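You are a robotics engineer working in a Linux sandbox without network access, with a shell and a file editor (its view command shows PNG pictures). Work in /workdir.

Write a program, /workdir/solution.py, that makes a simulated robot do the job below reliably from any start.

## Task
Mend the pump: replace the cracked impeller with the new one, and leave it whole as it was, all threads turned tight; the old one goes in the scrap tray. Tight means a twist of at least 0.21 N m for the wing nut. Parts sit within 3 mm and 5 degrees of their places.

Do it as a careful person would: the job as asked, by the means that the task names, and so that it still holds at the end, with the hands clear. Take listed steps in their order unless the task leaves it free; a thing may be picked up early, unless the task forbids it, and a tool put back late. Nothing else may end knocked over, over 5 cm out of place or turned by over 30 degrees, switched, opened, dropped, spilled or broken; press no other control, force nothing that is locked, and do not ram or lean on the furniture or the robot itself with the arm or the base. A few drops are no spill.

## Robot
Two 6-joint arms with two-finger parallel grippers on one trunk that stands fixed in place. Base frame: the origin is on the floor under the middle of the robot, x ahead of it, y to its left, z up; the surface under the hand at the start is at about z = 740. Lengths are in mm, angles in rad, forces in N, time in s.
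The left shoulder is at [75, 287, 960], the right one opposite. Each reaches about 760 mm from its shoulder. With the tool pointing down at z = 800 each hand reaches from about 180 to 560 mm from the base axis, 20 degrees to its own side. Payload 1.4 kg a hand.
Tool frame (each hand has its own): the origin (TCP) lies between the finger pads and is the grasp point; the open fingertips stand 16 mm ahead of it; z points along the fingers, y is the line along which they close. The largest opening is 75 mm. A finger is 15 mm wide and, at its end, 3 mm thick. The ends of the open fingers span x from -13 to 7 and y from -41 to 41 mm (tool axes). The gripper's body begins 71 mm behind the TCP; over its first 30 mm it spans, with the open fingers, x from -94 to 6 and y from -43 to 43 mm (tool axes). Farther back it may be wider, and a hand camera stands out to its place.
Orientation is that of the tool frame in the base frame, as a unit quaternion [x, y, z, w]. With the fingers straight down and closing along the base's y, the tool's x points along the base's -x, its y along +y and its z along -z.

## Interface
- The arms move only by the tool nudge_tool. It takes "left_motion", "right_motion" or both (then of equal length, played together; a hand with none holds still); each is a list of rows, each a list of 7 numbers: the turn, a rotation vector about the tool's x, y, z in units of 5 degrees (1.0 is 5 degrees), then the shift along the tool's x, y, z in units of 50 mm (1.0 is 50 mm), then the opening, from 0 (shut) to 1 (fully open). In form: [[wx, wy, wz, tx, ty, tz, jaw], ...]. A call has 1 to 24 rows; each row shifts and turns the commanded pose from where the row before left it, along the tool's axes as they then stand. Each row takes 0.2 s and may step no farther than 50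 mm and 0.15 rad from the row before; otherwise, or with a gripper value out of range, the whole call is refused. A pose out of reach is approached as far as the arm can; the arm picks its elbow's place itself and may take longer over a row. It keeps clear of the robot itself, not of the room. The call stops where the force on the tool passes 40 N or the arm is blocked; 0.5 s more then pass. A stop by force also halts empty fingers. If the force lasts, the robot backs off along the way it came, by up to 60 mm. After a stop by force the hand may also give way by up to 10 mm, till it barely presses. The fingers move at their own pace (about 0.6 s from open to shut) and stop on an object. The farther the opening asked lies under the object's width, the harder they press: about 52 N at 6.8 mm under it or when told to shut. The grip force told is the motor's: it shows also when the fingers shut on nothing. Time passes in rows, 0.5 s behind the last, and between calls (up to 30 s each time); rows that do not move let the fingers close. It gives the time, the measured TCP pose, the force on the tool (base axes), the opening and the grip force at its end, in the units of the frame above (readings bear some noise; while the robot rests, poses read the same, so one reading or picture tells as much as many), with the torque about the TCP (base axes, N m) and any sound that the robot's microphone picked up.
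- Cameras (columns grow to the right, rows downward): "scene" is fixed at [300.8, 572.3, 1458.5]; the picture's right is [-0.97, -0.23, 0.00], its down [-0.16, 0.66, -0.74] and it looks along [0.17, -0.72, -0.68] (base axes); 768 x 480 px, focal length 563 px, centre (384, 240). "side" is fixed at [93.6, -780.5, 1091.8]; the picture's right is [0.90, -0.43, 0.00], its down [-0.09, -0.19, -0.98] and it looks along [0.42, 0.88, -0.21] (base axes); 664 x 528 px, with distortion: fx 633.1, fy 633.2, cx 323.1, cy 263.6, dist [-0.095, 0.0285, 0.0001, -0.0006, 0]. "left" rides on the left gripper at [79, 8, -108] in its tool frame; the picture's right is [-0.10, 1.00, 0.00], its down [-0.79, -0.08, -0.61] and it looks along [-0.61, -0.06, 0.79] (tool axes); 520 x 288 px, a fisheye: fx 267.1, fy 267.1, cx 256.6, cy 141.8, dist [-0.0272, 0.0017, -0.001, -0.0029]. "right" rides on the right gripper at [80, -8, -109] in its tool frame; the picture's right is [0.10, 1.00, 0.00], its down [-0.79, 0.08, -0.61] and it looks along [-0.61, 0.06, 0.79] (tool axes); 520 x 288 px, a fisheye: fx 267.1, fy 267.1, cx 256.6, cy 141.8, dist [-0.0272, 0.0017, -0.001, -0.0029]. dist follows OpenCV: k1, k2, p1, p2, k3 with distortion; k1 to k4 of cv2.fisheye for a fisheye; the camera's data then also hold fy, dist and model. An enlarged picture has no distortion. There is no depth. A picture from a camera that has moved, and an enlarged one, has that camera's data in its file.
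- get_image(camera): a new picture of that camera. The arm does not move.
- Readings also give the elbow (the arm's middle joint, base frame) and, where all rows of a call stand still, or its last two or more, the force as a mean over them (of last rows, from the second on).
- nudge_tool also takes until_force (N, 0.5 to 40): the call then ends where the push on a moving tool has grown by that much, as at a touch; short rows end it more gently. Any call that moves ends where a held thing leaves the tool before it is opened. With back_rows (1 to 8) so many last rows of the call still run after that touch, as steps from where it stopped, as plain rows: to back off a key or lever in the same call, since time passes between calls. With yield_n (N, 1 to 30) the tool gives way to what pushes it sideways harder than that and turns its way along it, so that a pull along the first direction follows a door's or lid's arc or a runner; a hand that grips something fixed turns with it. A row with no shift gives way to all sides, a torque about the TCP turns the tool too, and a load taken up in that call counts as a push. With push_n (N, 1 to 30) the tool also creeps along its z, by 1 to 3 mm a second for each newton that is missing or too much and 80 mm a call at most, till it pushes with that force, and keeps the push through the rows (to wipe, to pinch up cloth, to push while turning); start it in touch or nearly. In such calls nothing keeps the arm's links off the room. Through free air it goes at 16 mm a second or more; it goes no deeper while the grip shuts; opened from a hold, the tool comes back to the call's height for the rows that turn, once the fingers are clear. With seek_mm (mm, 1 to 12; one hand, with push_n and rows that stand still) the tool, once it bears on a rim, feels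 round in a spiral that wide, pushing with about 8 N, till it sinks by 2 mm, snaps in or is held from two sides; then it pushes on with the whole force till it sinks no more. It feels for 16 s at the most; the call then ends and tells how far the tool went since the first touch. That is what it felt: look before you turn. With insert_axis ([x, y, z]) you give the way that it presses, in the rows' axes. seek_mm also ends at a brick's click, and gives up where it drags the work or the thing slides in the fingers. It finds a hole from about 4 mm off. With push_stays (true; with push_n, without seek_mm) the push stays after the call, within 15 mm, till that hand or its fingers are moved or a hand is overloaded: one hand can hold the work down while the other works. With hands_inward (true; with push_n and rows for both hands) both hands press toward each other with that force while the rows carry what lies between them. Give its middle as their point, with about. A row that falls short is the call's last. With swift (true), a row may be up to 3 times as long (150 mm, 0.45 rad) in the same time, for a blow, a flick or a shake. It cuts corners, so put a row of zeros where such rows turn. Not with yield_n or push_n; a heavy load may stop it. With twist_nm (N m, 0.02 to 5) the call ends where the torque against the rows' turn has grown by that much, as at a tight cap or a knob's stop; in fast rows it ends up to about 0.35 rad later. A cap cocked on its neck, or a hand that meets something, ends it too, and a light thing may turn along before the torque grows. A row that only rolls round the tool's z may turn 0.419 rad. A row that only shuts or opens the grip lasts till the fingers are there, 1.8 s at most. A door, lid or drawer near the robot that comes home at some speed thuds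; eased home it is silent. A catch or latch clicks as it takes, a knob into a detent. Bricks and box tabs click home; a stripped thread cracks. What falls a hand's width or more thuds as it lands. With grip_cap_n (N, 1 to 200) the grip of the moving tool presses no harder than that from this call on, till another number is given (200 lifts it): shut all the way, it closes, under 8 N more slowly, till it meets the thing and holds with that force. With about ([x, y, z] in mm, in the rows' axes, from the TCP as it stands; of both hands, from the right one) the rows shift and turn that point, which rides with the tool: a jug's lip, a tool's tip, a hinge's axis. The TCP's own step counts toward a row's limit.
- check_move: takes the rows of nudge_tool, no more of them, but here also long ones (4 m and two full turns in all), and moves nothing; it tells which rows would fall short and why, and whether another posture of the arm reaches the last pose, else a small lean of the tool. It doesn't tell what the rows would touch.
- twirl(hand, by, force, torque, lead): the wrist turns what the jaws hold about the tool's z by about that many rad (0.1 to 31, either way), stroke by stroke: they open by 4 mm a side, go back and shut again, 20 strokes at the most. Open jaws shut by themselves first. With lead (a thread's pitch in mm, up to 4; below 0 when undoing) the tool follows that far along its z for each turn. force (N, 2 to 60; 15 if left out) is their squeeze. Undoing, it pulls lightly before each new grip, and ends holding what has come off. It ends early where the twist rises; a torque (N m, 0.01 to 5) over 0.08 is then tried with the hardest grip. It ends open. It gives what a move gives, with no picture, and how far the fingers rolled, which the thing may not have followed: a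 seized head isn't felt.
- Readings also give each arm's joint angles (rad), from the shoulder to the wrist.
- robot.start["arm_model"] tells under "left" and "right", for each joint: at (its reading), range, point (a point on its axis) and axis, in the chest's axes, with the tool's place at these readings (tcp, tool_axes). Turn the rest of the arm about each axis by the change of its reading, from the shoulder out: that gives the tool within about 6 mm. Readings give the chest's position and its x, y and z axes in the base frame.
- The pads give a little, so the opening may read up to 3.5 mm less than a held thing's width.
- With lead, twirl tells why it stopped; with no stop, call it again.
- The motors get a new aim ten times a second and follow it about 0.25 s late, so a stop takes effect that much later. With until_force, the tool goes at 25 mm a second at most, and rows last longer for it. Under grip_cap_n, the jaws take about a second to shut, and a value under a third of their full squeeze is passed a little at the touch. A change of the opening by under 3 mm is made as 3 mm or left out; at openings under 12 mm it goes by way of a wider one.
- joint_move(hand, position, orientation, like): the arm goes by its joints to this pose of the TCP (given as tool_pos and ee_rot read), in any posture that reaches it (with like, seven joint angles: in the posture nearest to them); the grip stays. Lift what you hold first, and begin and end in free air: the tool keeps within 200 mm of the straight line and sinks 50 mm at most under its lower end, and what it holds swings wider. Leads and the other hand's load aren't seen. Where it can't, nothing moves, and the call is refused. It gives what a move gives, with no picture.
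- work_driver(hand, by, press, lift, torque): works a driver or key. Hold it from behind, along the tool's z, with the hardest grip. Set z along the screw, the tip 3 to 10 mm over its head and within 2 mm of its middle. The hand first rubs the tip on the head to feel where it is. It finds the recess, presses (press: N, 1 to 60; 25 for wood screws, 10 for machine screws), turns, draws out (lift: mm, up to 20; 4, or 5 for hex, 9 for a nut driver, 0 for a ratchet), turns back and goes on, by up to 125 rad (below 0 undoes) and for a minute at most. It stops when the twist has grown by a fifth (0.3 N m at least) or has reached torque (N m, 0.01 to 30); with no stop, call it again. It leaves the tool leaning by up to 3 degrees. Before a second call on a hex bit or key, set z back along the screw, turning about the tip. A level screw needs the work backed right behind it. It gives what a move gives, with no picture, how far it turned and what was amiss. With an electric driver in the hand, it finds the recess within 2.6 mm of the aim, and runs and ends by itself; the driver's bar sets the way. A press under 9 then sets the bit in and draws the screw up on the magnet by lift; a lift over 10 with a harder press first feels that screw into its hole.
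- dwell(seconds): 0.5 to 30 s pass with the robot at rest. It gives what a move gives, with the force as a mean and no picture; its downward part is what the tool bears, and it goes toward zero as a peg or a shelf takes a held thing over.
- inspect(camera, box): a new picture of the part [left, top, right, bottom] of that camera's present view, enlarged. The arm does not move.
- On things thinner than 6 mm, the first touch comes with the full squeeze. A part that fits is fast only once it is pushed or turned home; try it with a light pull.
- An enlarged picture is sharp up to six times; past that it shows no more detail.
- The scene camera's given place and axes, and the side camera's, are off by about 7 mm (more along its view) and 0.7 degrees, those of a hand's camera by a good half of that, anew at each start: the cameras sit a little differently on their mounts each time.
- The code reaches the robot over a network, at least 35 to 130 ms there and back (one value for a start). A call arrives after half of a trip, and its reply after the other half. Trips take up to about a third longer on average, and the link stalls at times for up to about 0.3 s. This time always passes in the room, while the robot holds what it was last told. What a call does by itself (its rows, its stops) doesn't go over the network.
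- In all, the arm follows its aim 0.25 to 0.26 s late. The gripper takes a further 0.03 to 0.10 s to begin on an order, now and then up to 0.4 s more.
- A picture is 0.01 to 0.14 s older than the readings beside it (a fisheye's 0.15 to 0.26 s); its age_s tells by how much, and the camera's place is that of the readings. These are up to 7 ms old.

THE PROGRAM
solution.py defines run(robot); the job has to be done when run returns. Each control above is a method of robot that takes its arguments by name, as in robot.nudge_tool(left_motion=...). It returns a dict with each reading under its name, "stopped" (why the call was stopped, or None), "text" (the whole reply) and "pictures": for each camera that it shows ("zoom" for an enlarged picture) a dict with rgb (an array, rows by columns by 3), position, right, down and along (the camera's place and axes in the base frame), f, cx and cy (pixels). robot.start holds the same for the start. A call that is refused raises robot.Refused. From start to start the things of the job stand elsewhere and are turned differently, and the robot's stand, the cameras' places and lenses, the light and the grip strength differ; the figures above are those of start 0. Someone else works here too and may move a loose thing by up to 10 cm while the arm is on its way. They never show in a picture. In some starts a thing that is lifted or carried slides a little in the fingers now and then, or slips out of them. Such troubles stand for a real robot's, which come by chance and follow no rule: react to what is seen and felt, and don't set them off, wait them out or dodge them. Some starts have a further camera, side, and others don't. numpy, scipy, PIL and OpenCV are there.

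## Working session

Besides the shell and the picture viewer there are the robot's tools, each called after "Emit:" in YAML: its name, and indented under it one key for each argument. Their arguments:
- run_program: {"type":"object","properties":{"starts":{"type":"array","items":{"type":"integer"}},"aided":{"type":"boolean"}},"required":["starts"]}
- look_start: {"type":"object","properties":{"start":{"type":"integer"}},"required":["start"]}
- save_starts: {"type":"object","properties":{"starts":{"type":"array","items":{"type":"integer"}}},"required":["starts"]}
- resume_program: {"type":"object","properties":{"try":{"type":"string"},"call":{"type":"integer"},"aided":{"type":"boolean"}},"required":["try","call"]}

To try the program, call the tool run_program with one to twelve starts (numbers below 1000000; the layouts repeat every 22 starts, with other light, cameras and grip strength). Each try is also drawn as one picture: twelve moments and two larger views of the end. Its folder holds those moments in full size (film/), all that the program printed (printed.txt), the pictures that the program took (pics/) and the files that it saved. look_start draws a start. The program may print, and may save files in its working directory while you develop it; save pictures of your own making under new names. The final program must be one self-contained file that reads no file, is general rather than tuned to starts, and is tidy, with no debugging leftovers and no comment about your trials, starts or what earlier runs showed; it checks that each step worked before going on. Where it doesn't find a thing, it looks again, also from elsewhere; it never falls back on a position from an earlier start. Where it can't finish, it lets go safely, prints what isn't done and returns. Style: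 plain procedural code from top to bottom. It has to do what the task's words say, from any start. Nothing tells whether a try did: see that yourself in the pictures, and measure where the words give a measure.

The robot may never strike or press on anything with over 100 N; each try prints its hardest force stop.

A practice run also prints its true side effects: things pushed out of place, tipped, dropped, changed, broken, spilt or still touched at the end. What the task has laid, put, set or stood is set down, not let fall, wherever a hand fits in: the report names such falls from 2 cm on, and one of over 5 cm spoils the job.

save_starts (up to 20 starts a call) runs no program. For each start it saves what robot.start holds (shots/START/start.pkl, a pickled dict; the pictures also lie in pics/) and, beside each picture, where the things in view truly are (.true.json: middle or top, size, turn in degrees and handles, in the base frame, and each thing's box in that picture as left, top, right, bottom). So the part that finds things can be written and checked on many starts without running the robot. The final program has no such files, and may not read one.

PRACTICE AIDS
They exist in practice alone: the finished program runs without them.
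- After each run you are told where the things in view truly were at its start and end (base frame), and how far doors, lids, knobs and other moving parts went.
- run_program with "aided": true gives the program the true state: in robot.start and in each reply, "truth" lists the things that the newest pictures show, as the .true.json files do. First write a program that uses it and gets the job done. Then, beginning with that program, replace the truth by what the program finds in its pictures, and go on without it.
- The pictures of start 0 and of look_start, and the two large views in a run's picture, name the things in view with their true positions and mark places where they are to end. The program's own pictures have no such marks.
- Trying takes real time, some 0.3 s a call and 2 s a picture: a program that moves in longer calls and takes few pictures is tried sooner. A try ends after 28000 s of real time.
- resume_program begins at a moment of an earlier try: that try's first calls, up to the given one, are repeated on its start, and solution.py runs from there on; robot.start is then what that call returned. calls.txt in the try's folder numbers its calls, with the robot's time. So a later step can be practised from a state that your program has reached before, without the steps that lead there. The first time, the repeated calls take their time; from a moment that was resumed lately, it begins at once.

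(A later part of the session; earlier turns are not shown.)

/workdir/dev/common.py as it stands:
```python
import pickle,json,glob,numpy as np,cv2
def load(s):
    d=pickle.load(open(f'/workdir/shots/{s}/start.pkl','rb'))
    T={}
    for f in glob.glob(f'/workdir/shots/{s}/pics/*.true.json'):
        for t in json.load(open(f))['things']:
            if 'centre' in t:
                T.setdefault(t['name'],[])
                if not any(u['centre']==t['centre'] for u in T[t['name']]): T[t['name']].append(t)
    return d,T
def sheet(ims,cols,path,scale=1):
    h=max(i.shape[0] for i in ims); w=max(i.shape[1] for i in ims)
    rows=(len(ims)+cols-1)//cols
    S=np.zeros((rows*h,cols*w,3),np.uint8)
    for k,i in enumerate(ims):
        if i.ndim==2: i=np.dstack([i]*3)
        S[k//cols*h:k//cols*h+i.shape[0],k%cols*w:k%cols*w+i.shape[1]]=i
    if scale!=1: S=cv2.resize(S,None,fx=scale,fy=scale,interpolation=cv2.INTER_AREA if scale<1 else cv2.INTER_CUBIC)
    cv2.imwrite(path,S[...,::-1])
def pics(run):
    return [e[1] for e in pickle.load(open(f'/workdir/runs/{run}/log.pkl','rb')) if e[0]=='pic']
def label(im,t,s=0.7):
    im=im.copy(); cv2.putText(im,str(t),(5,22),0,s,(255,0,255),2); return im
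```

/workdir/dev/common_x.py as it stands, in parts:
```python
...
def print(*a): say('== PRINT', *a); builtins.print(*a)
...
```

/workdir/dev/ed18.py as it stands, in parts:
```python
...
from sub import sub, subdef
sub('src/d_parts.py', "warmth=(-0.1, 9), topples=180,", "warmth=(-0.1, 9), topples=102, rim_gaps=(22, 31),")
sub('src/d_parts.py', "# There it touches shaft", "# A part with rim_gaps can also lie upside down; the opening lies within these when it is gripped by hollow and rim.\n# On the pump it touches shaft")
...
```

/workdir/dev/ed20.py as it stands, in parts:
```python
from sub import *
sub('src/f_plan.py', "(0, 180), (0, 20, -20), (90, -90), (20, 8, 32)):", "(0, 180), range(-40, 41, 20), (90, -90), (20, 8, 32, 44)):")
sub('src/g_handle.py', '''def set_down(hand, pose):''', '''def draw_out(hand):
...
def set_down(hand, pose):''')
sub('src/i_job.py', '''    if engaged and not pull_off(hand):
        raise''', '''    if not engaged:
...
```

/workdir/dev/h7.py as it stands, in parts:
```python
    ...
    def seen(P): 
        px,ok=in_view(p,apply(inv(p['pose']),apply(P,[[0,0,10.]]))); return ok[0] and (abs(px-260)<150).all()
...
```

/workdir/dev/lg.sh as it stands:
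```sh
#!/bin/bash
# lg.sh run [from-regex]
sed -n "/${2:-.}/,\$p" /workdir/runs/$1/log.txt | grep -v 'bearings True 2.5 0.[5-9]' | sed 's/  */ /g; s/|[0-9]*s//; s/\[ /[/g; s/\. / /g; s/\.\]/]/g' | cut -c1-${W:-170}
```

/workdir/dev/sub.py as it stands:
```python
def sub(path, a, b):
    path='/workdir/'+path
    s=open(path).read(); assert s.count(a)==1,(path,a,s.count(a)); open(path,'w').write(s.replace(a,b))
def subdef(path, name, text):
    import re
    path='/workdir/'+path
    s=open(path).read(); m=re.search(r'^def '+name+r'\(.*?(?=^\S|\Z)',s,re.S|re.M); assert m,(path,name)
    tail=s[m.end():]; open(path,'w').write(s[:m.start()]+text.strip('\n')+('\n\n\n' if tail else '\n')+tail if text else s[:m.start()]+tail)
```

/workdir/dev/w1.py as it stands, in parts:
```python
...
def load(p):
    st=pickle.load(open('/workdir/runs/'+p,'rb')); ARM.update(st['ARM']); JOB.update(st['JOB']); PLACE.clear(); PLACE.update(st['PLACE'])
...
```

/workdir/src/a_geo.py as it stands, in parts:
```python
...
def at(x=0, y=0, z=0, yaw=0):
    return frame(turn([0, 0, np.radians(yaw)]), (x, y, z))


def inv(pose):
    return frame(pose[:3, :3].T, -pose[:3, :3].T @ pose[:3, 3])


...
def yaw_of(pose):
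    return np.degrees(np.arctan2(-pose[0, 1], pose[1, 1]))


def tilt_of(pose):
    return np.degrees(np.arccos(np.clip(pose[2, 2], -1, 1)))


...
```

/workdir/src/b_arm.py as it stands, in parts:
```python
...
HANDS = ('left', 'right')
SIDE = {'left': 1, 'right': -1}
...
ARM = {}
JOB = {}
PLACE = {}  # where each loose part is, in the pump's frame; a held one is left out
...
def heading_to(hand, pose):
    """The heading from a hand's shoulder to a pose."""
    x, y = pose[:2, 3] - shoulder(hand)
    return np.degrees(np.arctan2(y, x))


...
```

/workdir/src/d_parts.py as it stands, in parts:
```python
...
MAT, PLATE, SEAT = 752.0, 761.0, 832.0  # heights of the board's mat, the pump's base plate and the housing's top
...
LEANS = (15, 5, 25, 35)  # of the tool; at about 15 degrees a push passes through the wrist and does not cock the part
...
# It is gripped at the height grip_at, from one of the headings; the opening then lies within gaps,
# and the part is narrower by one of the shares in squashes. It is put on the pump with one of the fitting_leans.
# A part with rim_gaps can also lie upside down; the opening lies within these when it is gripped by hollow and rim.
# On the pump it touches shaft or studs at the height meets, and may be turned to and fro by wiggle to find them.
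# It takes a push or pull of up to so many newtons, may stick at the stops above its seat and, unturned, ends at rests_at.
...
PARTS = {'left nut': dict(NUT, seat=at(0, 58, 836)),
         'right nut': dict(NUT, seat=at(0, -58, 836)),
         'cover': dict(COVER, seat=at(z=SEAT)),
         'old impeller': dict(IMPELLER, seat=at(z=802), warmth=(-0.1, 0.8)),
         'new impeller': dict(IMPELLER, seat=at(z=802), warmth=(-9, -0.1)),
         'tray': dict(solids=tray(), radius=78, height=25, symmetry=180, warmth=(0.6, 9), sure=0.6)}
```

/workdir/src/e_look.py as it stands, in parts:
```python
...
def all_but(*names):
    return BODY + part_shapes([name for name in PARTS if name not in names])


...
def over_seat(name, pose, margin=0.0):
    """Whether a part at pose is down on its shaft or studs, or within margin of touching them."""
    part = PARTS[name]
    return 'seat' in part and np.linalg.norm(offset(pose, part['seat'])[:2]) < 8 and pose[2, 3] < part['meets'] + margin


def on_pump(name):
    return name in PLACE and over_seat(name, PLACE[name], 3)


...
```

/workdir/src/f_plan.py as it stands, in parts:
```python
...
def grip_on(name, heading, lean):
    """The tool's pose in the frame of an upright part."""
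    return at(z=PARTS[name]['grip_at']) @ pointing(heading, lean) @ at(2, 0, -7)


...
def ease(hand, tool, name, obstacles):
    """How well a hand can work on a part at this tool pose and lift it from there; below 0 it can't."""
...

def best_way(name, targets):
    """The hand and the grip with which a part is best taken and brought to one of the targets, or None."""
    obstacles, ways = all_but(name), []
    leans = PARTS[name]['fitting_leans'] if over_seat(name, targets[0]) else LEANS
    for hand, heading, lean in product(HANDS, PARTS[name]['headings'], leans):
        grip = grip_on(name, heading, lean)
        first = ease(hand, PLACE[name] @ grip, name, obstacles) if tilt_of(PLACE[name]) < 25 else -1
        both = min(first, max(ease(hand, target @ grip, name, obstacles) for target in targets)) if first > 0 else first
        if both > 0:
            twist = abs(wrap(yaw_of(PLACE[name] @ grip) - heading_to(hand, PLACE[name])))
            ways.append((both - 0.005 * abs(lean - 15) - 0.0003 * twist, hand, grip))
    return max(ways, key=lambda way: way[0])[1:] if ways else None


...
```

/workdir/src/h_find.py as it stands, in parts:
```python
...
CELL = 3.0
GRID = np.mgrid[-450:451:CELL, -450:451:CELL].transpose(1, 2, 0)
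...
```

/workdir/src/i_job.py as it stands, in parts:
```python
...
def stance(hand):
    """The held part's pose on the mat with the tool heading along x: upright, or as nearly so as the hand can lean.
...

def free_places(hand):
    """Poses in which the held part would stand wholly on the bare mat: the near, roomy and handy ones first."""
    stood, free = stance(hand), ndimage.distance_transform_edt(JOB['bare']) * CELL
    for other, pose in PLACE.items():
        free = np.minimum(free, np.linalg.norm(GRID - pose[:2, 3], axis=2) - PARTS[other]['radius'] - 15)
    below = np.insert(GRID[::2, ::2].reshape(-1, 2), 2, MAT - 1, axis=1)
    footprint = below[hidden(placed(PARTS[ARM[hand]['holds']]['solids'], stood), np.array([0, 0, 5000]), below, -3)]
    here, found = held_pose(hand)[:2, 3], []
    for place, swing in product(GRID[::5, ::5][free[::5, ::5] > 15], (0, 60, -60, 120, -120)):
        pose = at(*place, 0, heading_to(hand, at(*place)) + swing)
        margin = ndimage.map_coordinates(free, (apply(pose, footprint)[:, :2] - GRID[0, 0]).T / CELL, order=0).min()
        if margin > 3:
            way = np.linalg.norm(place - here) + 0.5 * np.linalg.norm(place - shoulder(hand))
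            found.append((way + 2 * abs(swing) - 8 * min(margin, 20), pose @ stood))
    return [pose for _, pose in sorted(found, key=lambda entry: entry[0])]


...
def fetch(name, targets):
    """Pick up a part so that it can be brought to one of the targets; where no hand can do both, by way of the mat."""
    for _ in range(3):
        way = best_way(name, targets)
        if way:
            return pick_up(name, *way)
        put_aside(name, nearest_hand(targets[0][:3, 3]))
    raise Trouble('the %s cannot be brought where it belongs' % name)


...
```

View /workdir/runs/059_start300/film.png

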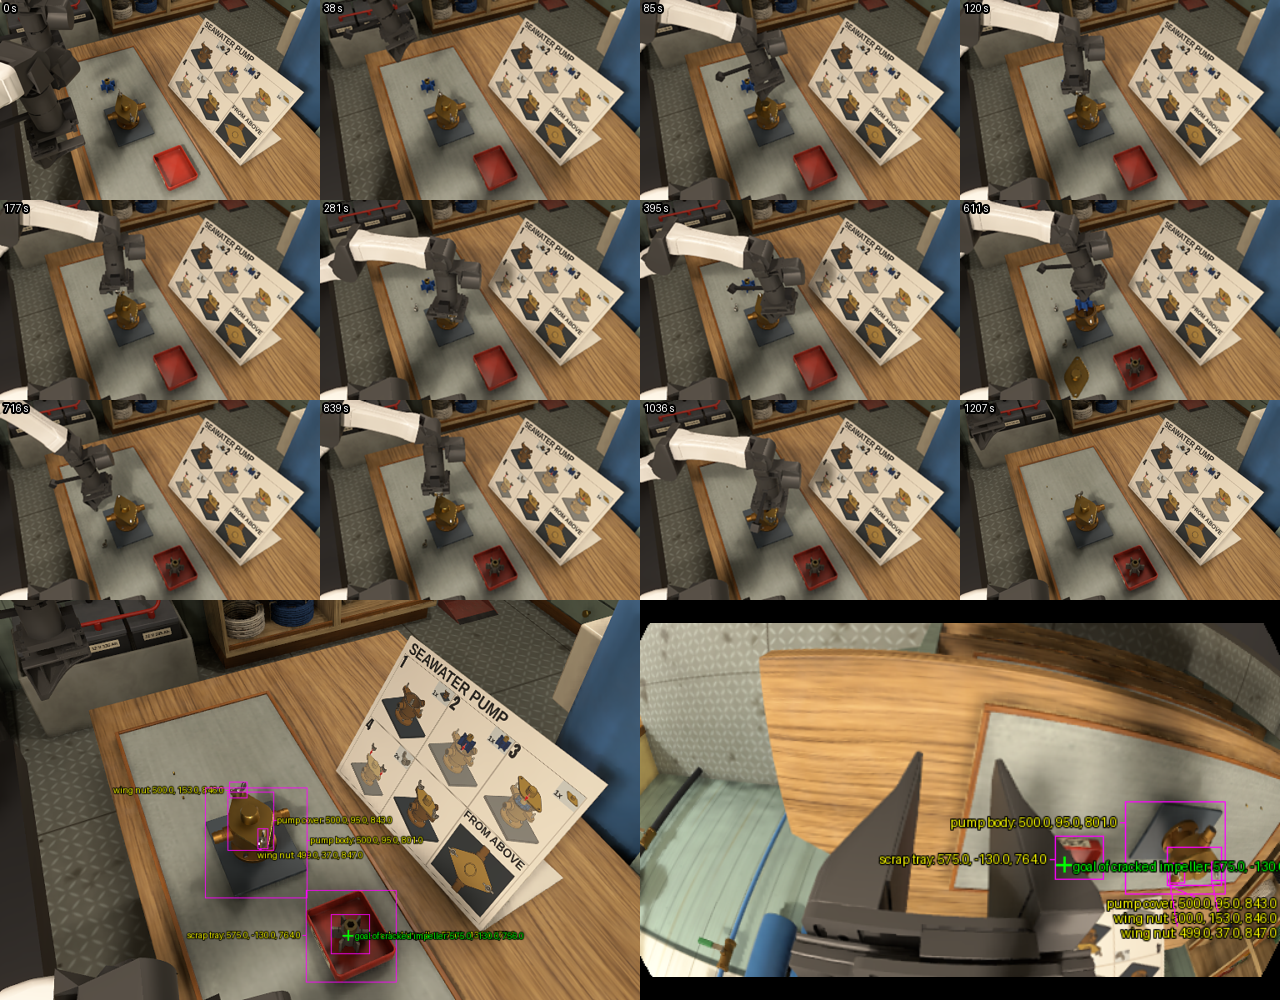

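```bash
cd /workdir; ls runs/059_start300 runs/059_start300/film; ls runs/059_start300/pics | wc -l; cat dev/strip.py; awk '{print}' runs/059_start300/calls.txt | sed -n '300,460p' | awk '{printf "%s:%s:%s ", $1,$2,substr($4,1,3)} END{print ""}'
```

```text
runs/059_start300:
calls.txt
film
film.png
pics
printed.txt
solution.py

runs/059_start300/film:
00_0s.png
01_38s.png
02_85s.png
03_120s.png
04_177s.png
05_281s.png
06_395s.png
07_611s.png
08_716s.png
09_839s.png
10_1036s.png
11_1207s.png
478
import glob, cv2, numpy as np, sys
def strip(run, t0, t1, out, cols=8, only=None):
    calls=[l.split() for l in open(f'/workdir/runs/{run}/calls.txt')]
    shots=[(int(c[0]),float(c[1])) for c in calls if c[3] in ('get_image','inspect')]
    fs=sorted([f for f in glob.glob(f'/workdir/runs/{run}/pics/*.png') if not f.split('/')[-1].startswith('000')], key=lambda f:int(f.split('/')[-1].split('_')[0]))
    print(run,len(shots),len(fs))
    tiles=[]
    for (n,t),f in zip(shots,fs[-len(shots):]):
        if t0<=t<=t1 and (only is None or only in f):
            im=cv2.imread(f)
            if 'zoom' not in f: im=im[:,116:404]
            im=cv2.resize(im,(200,200),interpolation=cv2.INTER_AREA); cv2.putText(im,f'{n} {t:.0f}s',(3,14),0,0.5,(0,255,255),1); tiles.append(im)
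    while len(tiles)%cols: tiles.append(np.zeros((200,200,3),np.uint8))
    cv2.imwrite(out,np.vstack([np.hstack(tiles[i:i+cols]) for i in range(0,len(tiles),cols)]))
strip(sys.argv[1],float(sys.argv[2]),float(sys.argv[3]),sys.argv[4],only=sys.argv[5] if len(sys.argv)>5 else None)
300:436.9:nud 301:436.9:get 302:437.0:ins 303:438.9:nud 304:440.5:nud 305:441.6:nud 306:443.0:nud 307:444.3:nud 308:445.7:nud 309:448.9:nud 310:450.6:nud 311:450.7:get 312:450.8:ins 313:452.7:nud 314:454.8:nud 315:456.0:nud 316:457.0:nud 317:458.8:nud 318:458.8:get 319:458.9:ins 320:465.0:nud 321:466.2:nud 322:471.2:nud 323:472.4:nud 324:472.5:get 325:472.5:ins 326:474.9:nud 327:474.9:get 328:475.0:ins 329:476.7:nud 330:478.0:nud 331:479.2:nud 332:480.4:nud 333:481.6:nud 334:482.8:nud 335:483.8:nud 336:485.2:nud 337:486.6:nud 338:488.1:nud 339:489.5:nud 340:491.0:nud 341:492.3:nud 342:493.7:nud 343:495.1:nud 344:496.5:nud 345:498.3:nud 346:499.9:nud 347:501.1:nud 348:502.0:nud 349:503.8:nud 350:507.2:nud 351:508.0:joi 352:509.1:nud 353:509.2:get 354:509.6:ins 355:513.6:nud 356:514.8:nud 357:518.2:nud 358:519.4:nud 359:519.4:get 360:519.8:ins 361:529.1:get 362:529.2:ins 363:535.6:nud 364:536.8:nud 365:541.8:nud 366:543.0:nud 367:543.0:get 368:543.1:ins 369:545.4:nud 370:545.5:get 371:545.5:ins 372:547.4:nud 373:549.0:nud 374:550.0:nud 375:551.3:nud 376:552.7:nud 377:554.1:nud 378:555.6:nud 379:556.9:nud 380:558.3:nud 381:559.7:nud 382:561.0:nud 383:562.6:nud 384:566.8:nud 385:568.0:nud 386:568.0:get 387:568.1:ins 388:568.5:get 389:568.6:ins 390:574.0:nud 391:576.2:nud 392:577.3:nud 393:578.3:nud 394:580.1:nud 395:580.1:get 396:580.2:ins 397:580.7:get 398:580.8:ins 399:585.7:nud 400:587.0:nud 401:590.4:nud 402:592.0:nud 403:592.1:get 404:592.2:ins 405:594.5:nud 406:594.5:get 407:594.6:ins 408:596.5:nud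 409:598.0:nud 410:599.0:nud 411:603.1:nud 412:604.3:nud 413:605.9:nud 414:605.9:get 415:606.0:ins 416:611.1:nud 417:612.3:nud 418:614.7:nud 419:614.7:get 420:614.8:ins 421:621.0:nud 422:623.4:nud 423:624.7:nud 424:626.1:nud 425:628.5:nud 426:628.5:get 427:628.6:ins 428:633.6:nud 429:636.0:nud 430:636.1:get 431:636.1:ins 432:641.2:nud 433:643.6:nud 434:643.7:get 435:643.7:ins 436:649.9:nud 437:651.1:nud 438:652.5:nud 439:653.7:nud 440:654.8:nud 441:656.0:nud 442:657.1:nud 443:658.3:nud 444:659.5:nud 445:660.7:nud 446:661.9:nud 447:663.0:nud 448:664.2:nud 449:665.3:nud 450:666.5:nud 451:667.7:nud 452:668.8:nud 453:670.6:nud 454:671.8:nud 455:672.7:nud 456:674.5:nud 457:674.6:get 458:674.6:ins 459:679.0:nud 460:680.1:nud 
```

```bash
cd /workdir; python3 dev/strip.py 059_start300 465 570 v/s300.png; grep -n "stuck\|does not come off" -r runs/*/printed.txt | head -20
```

```text
059_start300 235 235
runs/040_start168/printed.txt:1:Mishap: the old impeller does not come off.
runs/059_start300/printed.txt:1:Mishap: the old impeller does not come off.
```

View /workdir/v/s300.png

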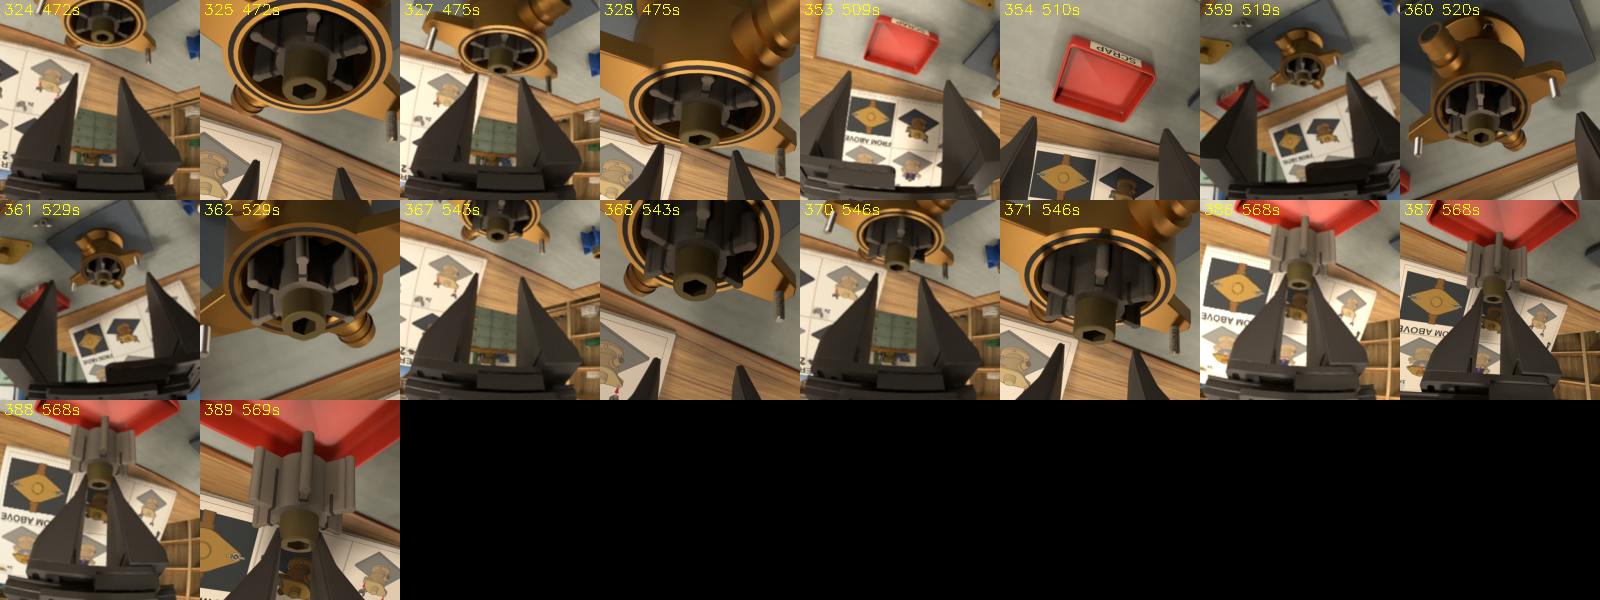

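```bash
cd /workdir; cat dev/mock.py; grep -h Mishap runs/04[5-9]*/printed.txt runs/05[0-1]*/printed.txt runs/059*/printed.txt | sort | uniq -c; W=200 dev/lg.sh 040_start168 | grep -n -B32 -A3 'does not come off' | head -90
```

```text
import sys, os, glob, types
sys.path.insert(0, '/workdir/dev')
from common import load
for f in sorted(glob.glob('/workdir/src/[a-x]_*.py')): exec(compile(open(f).read(), f, 'exec'))
exec(open('/workdir/dev/harness.py').read())
W = {}
class Mock:
    class Refused(Exception): pass
    def __init__(s, d): s.start = d; s.r = dict(d); s.aim = {}; s.t = 0; s.minroom = 9
    def nudge_tool(s, **k):
        h = [h for h in HANDS if h + '_motion' in k][0]; a = ARM[h]; rows = k[h + '_motion']; assert 1 <= len(rows) <= 24
        aim = s.aim.get(h, forward(h, a['q'])[0]); q = a['q']
        for r in rows:
            lim = 3 if k.get('swift') else 1
            assert np.linalg.norm(r[3:6]) <= lim and np.radians(5 * np.linalg.norm(r[:3])) <= .15 * lim
            aim = aim @ frame(turn(np.radians(5 * np.array(r[:3]))), 50 * np.array(r[3:6])); q2 = inverse(h, aim, q)
            if q2 is None: say('!!! IK fail'); W['bad'] = W.get('bad', 0) + 1
            else: q = q2
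            s.minroom = min(s.minroom, room(h, q))
        s.aim[h] = aim; s.t += .2 * len(rows) + .6; T = forward(h, q)[0]
        if a['holds']:
            n = a['holds']; P = inv(JOB['stand']) @ T @ a['grasp']; floor = MAT; top = 2000
            if np.hypot(*(P[:2, 3] - PARTS[n]['seat'][:2, 3])) < 25: floor = PARTS[n]['seat'][2, 3] + PARTS[n]['rests_at']; T[:2, 3] -= (P[:2, 3] - PARTS[n]['seat'][:2, 3]) * (P[2, 3] < PARTS[n]['meets'])
            T[2, 3] += max(floor - P[2, 3], 0); q = inverse(h, T, q)
        gap = rows[-1][6] * 75; tool = inv(JOB['stand']) @ T; tz = 0
        if gap == 0:
            n = a['holds'] or min(PLACE, key=lambda n: np.linalg.norm(PLACE[n][:3, 3] + [0, 0, PARTS[n].get('grip_at', 900)] - tool[:3, 3])); gap = 11 if 'imp' in n else 30.8
            if n in NUTS and n in PLACE and W.get('up'): tz = max(0, 836 - PLACE[n][2, 3]) * 360 * .009
        s.r = dict(s.r, **{h + '_joint angles': np.insert(q, 2, 0), h + '_tool_pos': T[:3, 3], h + '_finger_gap': gap, h + '_wrist_torque': [0, 0, tz]}, time=s.t, stopped=None, text='')
        return s.r
def calibrate(hand):
    move(hand, inv(JOB['stand']) @ at(330, SIDE[hand] * 250, 900) @ pointing(0, 0)); move(hand, at(z=70) @ tool_pose(hand))
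def snap(hand, w=None): return {}
def look(*a): return {}
def bearings(*a): return True
def spot(hand, name, *a): return True
def examine(hand): return True
def find_on_pump(hand, name): return True
def find_pump(hand):
    lookout(hand, np.zeros(2))
    if 'bare' not in JOB: anchor(inv(JOB['stand']) @ W['pump'])
def comb(*a): pass
def scan(hand, place, names):
    lookout(hand, place); G = GRID
    for n in names: PLACE.setdefault(n, W[n])
    b = (abs(G[..., 0] + 12) < 148) & (abs(G[..., 1]) < 380) & ~((abs(G[..., 0]) < 72) & (abs(G[..., 1]) < 92)) & ~((G[..., 0] > 0) & (abs(G[..., 1]) < 90))
    for x, y, r in ((-95, 175, 8), (-95, 245, 8), (*W['new impeller'][:2, 3], 38), (*W['new impeller'][:2, 3] + [25, 0], 35)): b &= np.hypot(G[..., 0] - x, G[..., 1] - y) > r
    JOB['bare'] = b & ~((abs(G[..., 0] - 85) < 72) & (abs(G[..., 1] + 230) < 68))
_ctn = come_to_nut
def come_to_nut(name): W['last'] = dict(PLACE); return _ctn(name)
_du = do_up
def do_up(name): W['up'] = 1; return _du(name)
exec(open('/workdir/dev/common_x.py').read())
def checkpoint(n): pass
def keep(*a): pass
STEPS = [(globals()[s.__name__ if s.__name__ != 'outer' else s], n, w) for s, n, w in STEPS]
os.makedirs('/tmp/mock', exist_ok=True); os.chdir('/tmp/mock')
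for s in map(int, sys.argv[1:]):
    d, T = load(s); W.clear(); c = np.array(T['pump body'][0]['centre']) * [1, 1, 0]; W['pump'] = at(*c)
    t = T['new impeller'][0]; W['new impeller'] = at(*(np.array(t['centre']) - c)[:2], MAT, t['yaw'] + 90); W['tray'] = at(70, -230, MAT)
    DEV.update(n=0, out=open(f'log{s}.txt', 'w'), t0=time.time()); m = Mock(d); run(m); DEV['out'].close()
    L = open(f'log{s}.txt').read().split('\n')
    builtins.print(s, c[:2], 'calls', DEV['n'], 't', round(m.t), 'cpu', round(time.time() - DEV['t0']), 'room', round(m.minroom, 2), 'bad', W.get('bad'), [l.split(' ', 1)[1][:90] for l in L if '!!' in l][:3])
    builtins.print('    ', *[' '.join(l.split()[1:]).replace('(None,) ','').replace('752.','').split('] yaw')[0].split(' [-3')[0].split(' [ ')[0] if 0 else (' '.join(l.split('parking')[1].replace('(None,)','').split('752')[0].split()) if 'parking' in l else l.split('way')[1].split('[')[0].strip()+'/'+l.split()[-1]) for l in L if 'parking' in l or ' way ' in l], sep=' | ')
      1 Mishap: something is in the way of the old impeller.
      3 Mishap: the cover is not where it was.
      3 Mishap: the cover slipped out of the fingers.
      5 Mishap: the fingers did not close on the cover.
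      1 Mishap: the fingers did not close on the old impeller.
      1 Mishap: the left nut is not where it was.
      1 Mishap: the left nut slipped out of the fingers.
      1 Mishap: the new impeller has not gone home.
      4 Mishap: the new impeller is not where it was.
      2 Mishap: the new impeller slipped out of the fingers.
      1 Mishap: the old impeller does not come off.
      3 Mishap: the right nut is not where it was.
      1 Mishap: the tray is not where it was.
150-#330 pinch cover [-2.3 2.3 855.9] yaw -30.2 tilt 15.1 F [-0.39 -0.31 0.2 ] T [0.05 -0.01 0.01] gap 30.4 52.1
151-#331 bear -2 [0.6 -0.8 840.4] yaw -0.6 tilt 0.1 F [4 -1 -2] 30.4
152-#332 bear -2 [2.1 -1.6 851.4] yaw -0.2 tilt 0.6 F [3 -1 -1] 30.4
153-#333 bear -2 [2.2 -1.3 859.4] yaw -0.3 tilt 0.5 F [4 -3 -2] 30.4
154-#333 parking (None,) [-90 -165 752] yaw -16.6 tilt 0.0
155-#335 travel left [-92.7 -162.3 808.6] yaw -46.5 tilt 15.6 err [-0.5 0.3 2.8] 30.4
156-#337 examine True 0.0 30.4 1 0.68 [-86.6 -165.5 787.3] yaw -16.4 tilt 0.5 [-0 0.1 0.4 -0 0.1 0.2] ('true', (array([-86., -165., 799]), -106.0, 0, [787.0, 810.0]))
157-#338 carry err [0.4 0.3 1.1] trim [0.8 -0.7 -1.5]
158-#339 bear 0 [-90.1 -164.3 751.7] yaw -16.7 tilt 0.2 F [-4 4 -2] 30.2
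159-#342 let go [-92.2 -162.3 809.6] yaw -46.7 tilt 15.0 F [1.95 -1.33 -0.1 ] T [0.03 0.07 -0.02] gap 45.3 0.1
160-#344 spot cover True 1 0.64 [-90.3 -164.1 752.5] yaw -16.9 tilt 0.2 [-0.3 0.1 0.9 -0.1 0 -0.4] ('true', (array([-88., -164., 763]), -107.0, 0, [752.0, 775.0]))
161-#344 == done take_off cover t None
162-#344 checkpoint 344
163-#344 way old impeller right [-4.9 -2.8 47.6] yaw 30.0 tilt 35.0
164-#346 travel left [-254.3 294.5 989.8] yaw 2.1 tilt 0.5 err [1.8 -0.5 -0.2] 45.3
165-#348 travel right [-2.1 -5.5 905.6] yaw 29.9 tilt 35.1 err [2.8 -2.6 1 ] 32.5
166-#350 spot old impeller True 1 0.84 [-0.2 -0.2 802.2] yaw -0.1 tilt 0.1 [-0.2 -0.2 0.2 0 -0.1 -0.1] ('true', (array([0., 0., 824]), -90.0, 0, [802.0, 846.0]))
167-#353 bearings True 2.5 0.46 [-0.65 0.24 1.79 -0.43 0.45 0.14]
168-#353 spot old impeller True 1 0.82 [-1.2 -0.9 801 ] yaw -0.1 tilt 0.1 [-1 -0.8 -1.1 -0.1 0 -0 ] ('true', (array([0., 0., 824]), -90.0, 0, [802.0, 846.0]))
169-#356 pinch old impeller [-5.6 -3.2 847.5] yaw 29.8 tilt 35.3 F [1.29 0.25 0.6 ] T [0.07 0.05 0.01] gap 16.6 52.3
170-#357 bear -2 [-0.4 -1 802.3] yaw -0.2 tilt 0.5 F [0 -0 -4] 17.0
171-#358 bear -5 [0.9 -1.9 802.7] yaw -0.3 tilt 0.4 F [-0 1 -10] 17.0
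172-#359 bear -8 [0.8 -1.1 803.8] yaw -0.2 tilt 0.1 F [3 4 -10] 17.0
173-#360 bear -11 [0.5 -0.5 805.1] yaw -0.4 tilt 0.2 F [1 0 -14] 17.0
174-#361 bear -14 [0.8 -0.1 807.1] yaw -0.4 tilt 0.2 F [11 10 -16] 17.0
175-#362 bear -17 [1.6 -0.2 807.8] yaw -0.4 tilt 0.1 F [9 10 -19] 17.0
176-#363 bear -20 [1.6 0.3 815.3] yaw -0.5 tilt 0.1 F [6 5 -17] 17.0
177-#364 bear -20 [1.3 0.7 815.9] yaw -0.5 tilt 0.2 F [-0 -1 -21] 17.0
178-#365 bear -23 [2.2 0.6 817.8] yaw -0.5 tilt 0.1 F [8 8 -18] 17.0
179-#366 nudge_tool right 4 t 553.5 [504.2, 100.0, 869.9] F [-6.2, -7.2, -4.9] T [0.06, -0.1, -0.01] gap 17.0 52.3 ['stopped in row 4 (right hand): the arm was blocked; the commanded pose is now the measu
180-#366 bear -26 [-0.1 -1.1 819.5] yaw -0.3 tilt 0.8 F [-6 -7 -5] 17.0
181-#367 bear 0 [-1.1 -0.4 819.1] yaw -0.2 tilt 0.3 F [2 2 2] 17.0
182:#367 !! fetch the old impeller does not come off
183:#367 == PRINT Mishap: the old impeller does not come off.
184-#367 == free hands
185-#370 let go [-1.3 -2 914.7] yaw 29.5 tilt 35.6 F [-2.22 -2.28 -1.1 ] T [0.06 -0.02 0 ] gap 31.8 0.1
186-#373 travel right [-40.8 -269.3 959.9] yaw 16.1 tilt 16.0 err [-2.8 -1.2 -5.1] 75.0
```

```bash
cd /workdir/dev; nproc; for s in "0 1 2 3 4 5" "6 7 8 9 10" "11 12 13 14 15" "16 17 18 19 20 21"; do (timeout 550 python3 mock.py $s > /tmp/mock_${s%% *}.txt 2>&1 &) ; done; sleep 100; cat /tmp/mock_0.txt /tmp/mock_6.txt /tmp/mock_11.txt /tmp/mock_16.txt | sed -E 's/\[ *-?[0-9]+\. +-?[0-9]+\.? *\|//g' | cut -c1-260
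```

```text
2
```

```bash
sleep 45; cat /tmp/mock_0.txt /tmp/mock_6.txt /tmp/mock_11.txt /tmp/mock_16.txt | sed -E 's/\[ *-?[0-9]+\. +-?[0-9]+\.? *\|//g' | cut -c1-260; pgrep -fa mock.py
```

```text
0 [455. -50.] calls 479 t 856 cpu 27 room 0.14 bad None []
     |     cover right/15.0 |   old impeller right/15.0 | new impeller None None/None | new impeller left/15.0 | ('right',)  ('right',)  new impeller right/15.0 | cover right/15.0 | left nut left/15.0 | right nut right/15.0
1 [405.  50.] calls 468 t 835 cpu 20 room 0.14 bad None []
     |     cover left/15.0 |   old impeller right/15.0 | new impeller left/15.0 | cover left/15.0 | left nut left/15.0 | right nut right/15.0
2 [ 455. -100.] calls 476 t 840 cpu 24 room 0.12 bad None []
     |     cover right/15.0 |   old impeller right/15.0 | new impeller None None/None | new impeller left/15.0 | ('right',)  ('right',)  new impeller right/15.0 | cover right/15.0 | left nut right/15.0 | right nut right/15.0
3 [ 405. -100.] calls 458 t 821 cpu 22 room 0.11 bad None []
     |     cover right/15.0 |   old impeller right/15.0 | new impeller right/15.0 | cover right/15.0 | left nut left/15.0 | right nut right/15.0
4 [ 405. -100.] calls 473 t 839 cpu 19 room 0.17 bad None []
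     |     cover right/15.0 |   old impeller right/15.0 | new impeller right/15.0 | cover right/15.0 | left nut left/15.0 | right nut right/15.0
5 [405. -50.] calls 471 t 838 cpu 10 room 0.14 bad None []
     |     cover right/15.0 |   old impeller right/15.0 | new impeller left/15.0 | cover right/15.0 | left nut left/15.0 | right nut right/15.0
6 [405. -50.] calls 471 t 838 cpu 21 room 0.15 bad None []
     |     cover right/15.0 |   old impeller right/15.0 | new impeller left/15.0 | cover right/15.0 | left nut left/15.0 | right nut right/15.0
7 [405. -50.] calls 471 t 839 cpu 21 room 0.14 bad None []
     |     cover right/15.0 |   old impeller right/15.0 | new impeller left/15.0 | cover right/15.0 | left nut left/15.0 | right nut right/15.0
8 [405.  50.] calls 468 t 834 cpu 20 room 0.12 bad None []
     |     cover left/15.0 |   old impeller right/15.0 | new impeller left/15.0 | cover left/15.0 | left nut left/15.0 | right nut right/15.0
9 [455.   0.] calls 473 t 846 cpu 20 room 0.15 bad None []
     |     cover left/15.0 |   old impeller right/15.0 | new impeller left/15.0 | cover left/15.0 | left nut left/15.0 | right nut right/15.0
10 [ 405. -100.] calls 458 t 820 cpu 22 room 0.11 bad None []
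     |     cover right/15.0 |   old impeller right/15.0 | new impeller right/15.0 | cover right/15.0 | left nut left/15.0 | right nut right/15.0
11 [455.   0.] calls 472 t 843 cpu 21 room 0.15 bad None []
     |     cover right/15.0 |   old impeller right/15.0 | new impeller left/15.0 | cover right/15.0 | left nut left/15.0 | right nut right/15.0
12 [455. -50.] calls 479 t 856 cpu 26 room 0.14 bad None []
     |     cover right/15.0 |   old impeller right/15.0 | new impeller None None/None | new impeller left/15.0 | ('right',)  ('right',)  new impeller right/15.0 | cover right/15.0 | left nut left/15.0 | right nut right/15.0
13 [405.  50.] calls 472 t 840 cpu 22 room 0.13 bad None []
     |     cover left/15.0 |   old impeller right/15.0 | new impeller left/15.0 | cover left/15.0 | left nut left/15.0 | right nut right/15.0
14 [505. 100.] calls 460 t 818 cpu 21 room 0.05 bad None []
     |     cover left/15.0 |   old impeller right/35.0 | new impeller left/15.0 | cover left/25.0 | left nut left/15.0 | right nut left/25.0
15 [ 455. -100.] calls 459 t 807 cpu 19 room 0.17 bad None []
     |     cover right/15.0 |   old impeller right/15.0 | new impeller right/15.0 | cover right/15.0 | left nut right/15.0 | right nut right/15.0
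16 [405. -50.] calls 471 t 839 cpu 21 room 0.15 bad None []
     |     cover right/15.0 |   old impeller right/15.0 | new impeller left/15.0 | cover right/15.0 | left nut left/15.0 | right nut right/15.0
17 [455.   0.] calls 471 t 842 cpu 20 room 0.16 bad None []
     |     cover right/15.0 |   old impeller right/15.0 | new impeller left/15.0 | cover right/15.0 | left nut left/15.0 | right nut right/15.0
18 [455.   0.] calls 471 t 842 cpu 21 room 0.14 bad None []
     |     cover right/15.0 |   old impeller right/15.0 | new impeller left/15.0 | cover right/15.0 | left nut left/15.0 | right nut right/15.0
19 [405.  50.] calls 468 t 834 cpu 22 room 0.14 bad None []
     |     cover left/15.0 |   old impeller right/15.0 | new impeller left/15.0 | cover left/15.0 | left nut left/15.0 | right nut right/15.0
20 [455.   0.] calls 472 t 843 cpu 21 room 0.14 bad None []
     |     cover right/15.0 |   old impeller right/15.0 | new impeller left/15.0 | cover right/15.0 | left nut left/15.0 | right nut right/15.0
21 [ 455. -100.] calls 475 t 841 cpu 13 room 0.08 bad None []
     |     cover right/15.0 |   old impeller right/15.0 | new impeller None None/None | new impeller left/15.0 | ('right',)  ('right',)  new impeller right/15.0 | cover right/15.0 | left nut right/15.0 | right nut right/15.0
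```

```bash
cd /workdir; cat > dev/ed22.py <<'EOF'
from sub import *
sub('src/f_plan.py', "if over_seat(name, targets[0]) else LEANS", "if on_pump(name) or over_seat(name, targets[0]) else LEANS")
sub('src/d_parts.py', "It is put on the pump with one of the fitting_leans.", "On the pump it is held with one of the fitting_leans.")
sub('src/d_parts.py', "# On the pump it touches shaft or studs", "# It touches shaft or studs")
EOF
cd dev && python3 ed22.py && timeout 550 python3 mock.py 14 1 8 9 13 19 21 | cut -c1-330; cd ..; grep -n -A8 "^# A part's frame" src/d_parts.py
```

```text
Mishap: the old impeller cannot be brought where it belongs.
Mishap: the old impeller is nowhere to be seen.
Mishap: the old impeller is nowhere to be seen.
Mishap: the old impeller is nowhere to be seen.
Mishap: the old impeller is nowhere to be seen.
Mishap: the old impeller is nowhere to be seen.
Stopped: too many mishaps with the old impeller. Not done: put the old impeller in the tray, fit the new impeller, put the cover back, tighten the left nut, tighten the right nut.
14 [505. 100.] calls 439 t 853 cpu 92 room 0.05 bad None ['!! fetch the old impeller cannot be brought where it belongs', '!! find the old impeller is nowhere to be seen', '!! find the old impeller is nowhere to be seen']
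     | [-105. 75. | [-105. 75. | [-105. -60. | [-105. -60. | cover left/15.0 | [-105. -180. | [-105. -180. | old impeller None None/None | old impeller left/15.0 | ('right',) [-75. 135. | ('right',) [-75. 135. | old impeller None None/None | old impeller left/15.0 | ('right',) [-75. 135. | ('right',) [-75. 135. | old impeller No
1 [405.  50.] calls 468 t 835 cpu 11 room 0.14 bad None []
     | [-90. 120. | [-90. 120. | [ -75. -120. | [ -75. -120. | cover left/15.0 | [-30. 285. | [-30. 285. | old impeller right/15.0 | new impeller left/15.0 | cover left/15.0 | left nut left/15.0 | right nut right/15.0
8 [405.  50.] calls 468 t 834 cpu 11 room 0.12 bad None []
     | [-90. 120. | [-90. 120. | [ -75. -120. | [ -75. -120. | cover left/15.0 | [ 75. 180. | [ 75. 180. | old impeller right/15.0 | new impeller left/15.0 | cover left/15.0 | left nut left/15.0 | right nut right/15.0
9 [455.   0.] calls 473 t 846 cpu 9 room 0.15 bad None []
     | [-75. 120. | [-75. 120. | [ -75. -120. | [ -75. -120. | cover left/15.0 | [-30. 255. | [-30. 270. | old impeller right/15.0 | new impeller left/15.0 | cover left/15.0 | left nut left/15.0 | right nut right/15.0
13 [405.  50.] calls 472 t 840 cpu 11 room 0.13 bad None []
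     | [-105. 45. | [-105. 45. | [ -75. -120. | [ -75. -120. | cover left/15.0 | [ 0. 255. | [ 0. 255. | old impeller right/15.0 | new impeller left/15.0 | cover left/15.0 | left nut left/15.0 | right nut right/15.0
19 [405.  50.] calls 468 t 834 cpu 10 room 0.14 bad None []
     | [-75. 120. | [-75. 120. | [ -75. -120. | [ -75. -120. | cover left/15.0 | [ 0. 165. | [ 0. 165. | old impeller right/15.0 | new impeller left/15.0 | cover left/15.0 | left nut left/15.0 | right nut right/15.0
21 [ 455. -100.] calls 475 t 841 cpu 11 room 0.08 bad None []
     | [-105. 60. | [-105. 60. | [-105. -75. | [-105. -75. | cover right/15.0 | [ -90. -180. | [ -90. -180. | old impeller right/15.0 | new impeller None None/None | new impeller left/15.0 | ('right',) [-120. 135. | ('right',) [-120. 135. | new impeller right/15.0 | cover right/15.0 | left nut right/15.0 | right nut right/15.0
62:# A part's frame has its origin in the middle of its foot. It looks the same after a turn by symmetry (degrees),
63-# its warmth of colour lies within the given bounds, and it can come to rest tilted by up to topples (degrees).
64-# It is gripped at the height grip_at, from one of the headings; the opening then lies within gaps,
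65-# and the part is narrower by one of the shares in squashes. On the pump it is held with one of the fitting_leans.
66-# A part with rim_gaps can also lie upside down; the opening lies within these when it is gripped by hollow and rim.
67-# It touches shaft or studs at the height meets, and may be turned to and fro by wiggle to find them.
68-# It takes a push or pull of up to so many newtons, may stick at the stops above its seat and, unturned, ends at rests_at.
69-NUT = dict(solids=[solid(ring(7.55, 0, count=24), ring(7.55, 10.1, count=24)), mark(4.4, 10.1),
70-                   *(solid(*(box(1.8, 0, z, z, y=s * y) for y, z in WING)) for s in (-1, 1))],
```

```bash
cd /workdir; ls runs/054_start14/cp_* runs/040_start168/cp_*; cat > dev/w2.py <<'EOF'
exec(open('/workdir/dev/w1.py').read().split("if __name__")[0])
load(sys.argv[1])
for k,v in PLACE.items(): print(k, v[:3,3], round(yaw_of(v)))
name='old impeller'
hand, grip = best_way(name,[PLACE[name]]); print(hand, yaw_of(grip), 180-tilt_of(grip))
PLACE.pop(name); ARM[hand].update(holds=name, grasp=inv(grip), squash=0.0)
obst=all_but(name); seen=set()
img=np.dstack([np.uint8(JOB['bare'])*200]*3)
for pose in free_places(hand):
    key=tuple(pose[:2,3].round())
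    if key in seen: continue
    seen.add(key)
    l=ease(hand,pose@grip,name,obst)
    r=[ease('right', at(*pose[:2,3],MAT)@grip_on(name,heading_to('right',pose),lean),name,obst) for lean in (15,25,35)]
    i,j=((pose[:2,3]-GRID[0,0])/CELL).astype(int)
    img[i-1:i+2,j-1:j+2]=(0,200,0) if l>0 and max(r)>0 else (255,0,0) if l>0 else (0,0,255) if max(r)>0 else (0,0,0)
    if l>0 and max(r)>0: print(key, round(l,2), np.round(r,2).tolist())
for k,v in PLACE.items():
    i,j=((v[:2,3]-GRID[0,0])/CELL).astype(int); cv2.circle(img,(int(j),int(i)),int(PARTS[k]['radius']/CELL),(0,255,255),1)
cv2.imwrite('/workdir/v/w2.png',cv2.resize(img[::-1,::-1][80:220],None,fx=3,fy=3,interpolation=cv2.INTER_NEAREST))
EOF
python3 dev/w2.py 054_start14/$(ls runs/054_start14 | grep -E '^cp_3[0-9]+' | sort | head -1)
```

```text
runs/040_start168/cp_170.pkl
runs/040_start168/cp_320.pkl
runs/040_start168/cp_344.pkl
runs/040_start168/cp_417.pkl
runs/040_start168/cp_459.pkl
runs/040_start168/cp_487.pkl
runs/040_start168/cp_669.pkl
runs/040_start168/cp_836.pkl
runs/040_start168/cp_s45.pkl
runs/054_start14/cp_175.pkl
runs/054_start14/cp_300.pkl
runs/054_start14/cp_324.pkl
runs/054_start14/cp_409.pkl
runs/054_start14/cp_503.pkl
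runs/054_start14/cp_593.pkl
runs/054_start14/cp_791.pkl
runs/054_start14/cp_d361.pkl
runs/054_start14/cp_d446.pkl
runs/054_start14/cp_d541.pkl
runs/054_start14/cp_d630.pkl
runs/054_start14/cp_s50.pkl
runs/054_start14/cp_s683.pkl
runs/054_start14/cp_s733.pkl
cover [  0.   0. 832.] 0
old impeller [  0.   0. 802.] 0
tray [  71.5 -234.8  752. ] 179
new impeller [-13.8 194.3 752. ] 34
left nut [-105.3   74.8  753.6] 156
right nut [-121.7  -14.9  753.4] 144
left -30.00000000000003 8.999999999999972
(np.float64(-105.0), np.float64(-135.0)) 0.18 [0.24, 0.24, 0.24]
(np.float64(-120.0), np.float64(-120.0)) 0.24 [0.24, 0.24, 0.24]
(np.float64(-105.0), np.float64(-150.0)) 0.07 [0.24, 0.24, 0.24]
(np.float64(-120.0), np.float64(-105.0)) 0.24 [0.24, 0.24, 0.24]
(np.float64(-120.0), np.float64(-135.0)) 0.24 [0.24, 0.24, 0.24]
(np.float64(-90.0), np.float64(-135.0)) 0.07 [0.24, 0.24, 0.24]
(np.float64(-105.0), np.float64(-120.0)) 0.24 [0.24, 0.24, 0.24]
(np.float64(-120.0), np.float64(-150.0)) 0.17 [0.24, 0.24, 0.24]
(np.float64(-120.0), np.float64(-165.0)) 0.04 [0.24, 0.24, 0.24]
```

View /workdir/v/w2.png

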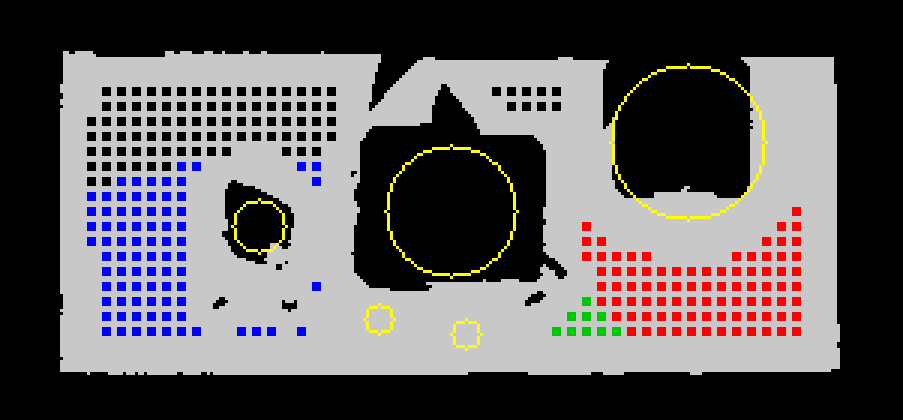

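```bash
cd /workdir; cat > dev/ed23.py <<'EOF'
from sub import *
sub('src/f_plan.py', "def best_way(name, targets):", "def best_way(name, targets, tight_fit=False):")
sub('src/f_plan.py', "if on_pump(name) or over_seat(name, targets[0]) else LEANS", "if tight_fit or over_seat(name, targets[0]) else LEANS")
sub('src/i_job.py', '''def free_places(hand):
    """Poses in which the held part would stand wholly on the bare mat: the near, roomy and handy ones first."""
    stood, free = stance(hand), ndimage.distance_transform_edt(JOB['bare']) * CELL
    for other, pose in PLACE.items():
        free = np.minimum(free, np.linalg.norm(GRID - pose[:2, 3], axis=2) - PARTS[other]['radius'] - 15)
''', '''def free_room():
    """Cell by cell, how far the mat is free all round."""
    free = ndimage.distance_transform_edt(JOB['bare']) * CELL
    for other, pose in PLACE.items():
        free = np.minimum(free, np.linalg.norm(GRID - pose[:2, 3], axis=2) - PARTS[other]['radius'] - 15)
    return free


def room_to_pass(name):
    """Whether there is a free place on the mat at which both hands can take a part."""
    obstacles = all_but(name)
    poses = [at(*place, MAT) for place in GRID[::5, ::5][free_room()[::5, ::5] > PARTS[name]['radius'] + 4]]
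    return any(all(ease(hand, pose @ grip_on(name, heading_to(hand, pose), 15), name, obstacles) > 0.1 for hand in HANDS)
               for pose in poses)


def free_places(hand):
    """Poses in which the held part would stand wholly on the bare mat: first the near, roomy and handy ones on its side."""
    stood, free = stance(hand), free_room()
''')
sub('src/i_job.py', '''            found.append((way + 2 * abs(swing) - 8 * min(margin, 20), pose @ stood))''',
'''            across = max(-SIDE[hand] * place[1] - 80, 0)
            found.append((way + 3 * across + 2 * abs(swing) - 8 * min(margin, 20), pose @ stood))''')
sub('src/i_job.py', "        way = best_way(name, targets)\n", "        way = best_way(name, targets, on_pump(name) and room_to_pass(name))\n")
EOF
cd dev && python3 ed23.py; grep -n "best_way" common_x.py; cp /tmp/mock_0.txt /tmp/old_0.txt; cat /tmp/mock_0.txt /tmp/mock_6.txt /tmp/mock_11.txt /tmp/mock_16.txt > /tmp/old_all.txt
(python3 mock.py 0 1 2 3 4 5 6 7 8 9 10 > /tmp/n1.txt 2>&1 &); timeout 560 python3 mock.py 11 12 13 14 15 16 17 18 19 20 21 > /tmp/n2.txt 2>&1; sleep 15; cat /tmp/n1.txt /tmp/n2.txt | sed -E 's/ cpu [0-9]+//' > /tmp/new_all.txt; sed -E 's/ cpu [0-9]+//' /tmp/old_all.txt | diff - /tmp/new_all.txt | cut -c1-400; grep calls /tmp/n1.txt /tmp/n2.txt | awk '{print $(NF-5)}' | tr '\n' ' '
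```

```text
46:spied('best_way', lambda r, n, *a: say('way', n, r and r[0], r and desc(r[1])))
29,30c29,30
< 14 [505. 100.] calls 460 t 818 room 0.05 bad None []
<      | [-105. 75. | [-105. 75. | [-105. -60. | [-105. -60. | cover left/15.0 | [-105. -180. | [-105. -180. | old impeller right/35.0 | new impeller left/15.0 | cover left/25.0 | left nut left/15.0 | right nut left/25.0
---
> 14 [505. 100.] calls 474 t 843 room 0.05 bad None []
>      | [-105. 75. | [-105. 75. | [-105. -60. | [-105. -60. | cover left/15.0 | [ 0. 300. | [ 0. 300. | old impeller None None/None | old impeller left/15.0 | ('right',) [ -90. -135. | ('right',) [ -90. -135. | old impeller right/25.0 | new impeller left/15.0 | cover left/15.0 | left nut left/15.0 | right nut left/25.0
13 10 10 10 10 9 9 10 9 9 10 10 13 10 11 9 9 9 10 10 9 11 
```

```bash
cd /workdir; cat src/[a-x]_*.py > solution.py; python3 -m py_compile solution.py; awk 'length>128' solution.py; wc -l solution.py
```

```text
1831 solution.py
```

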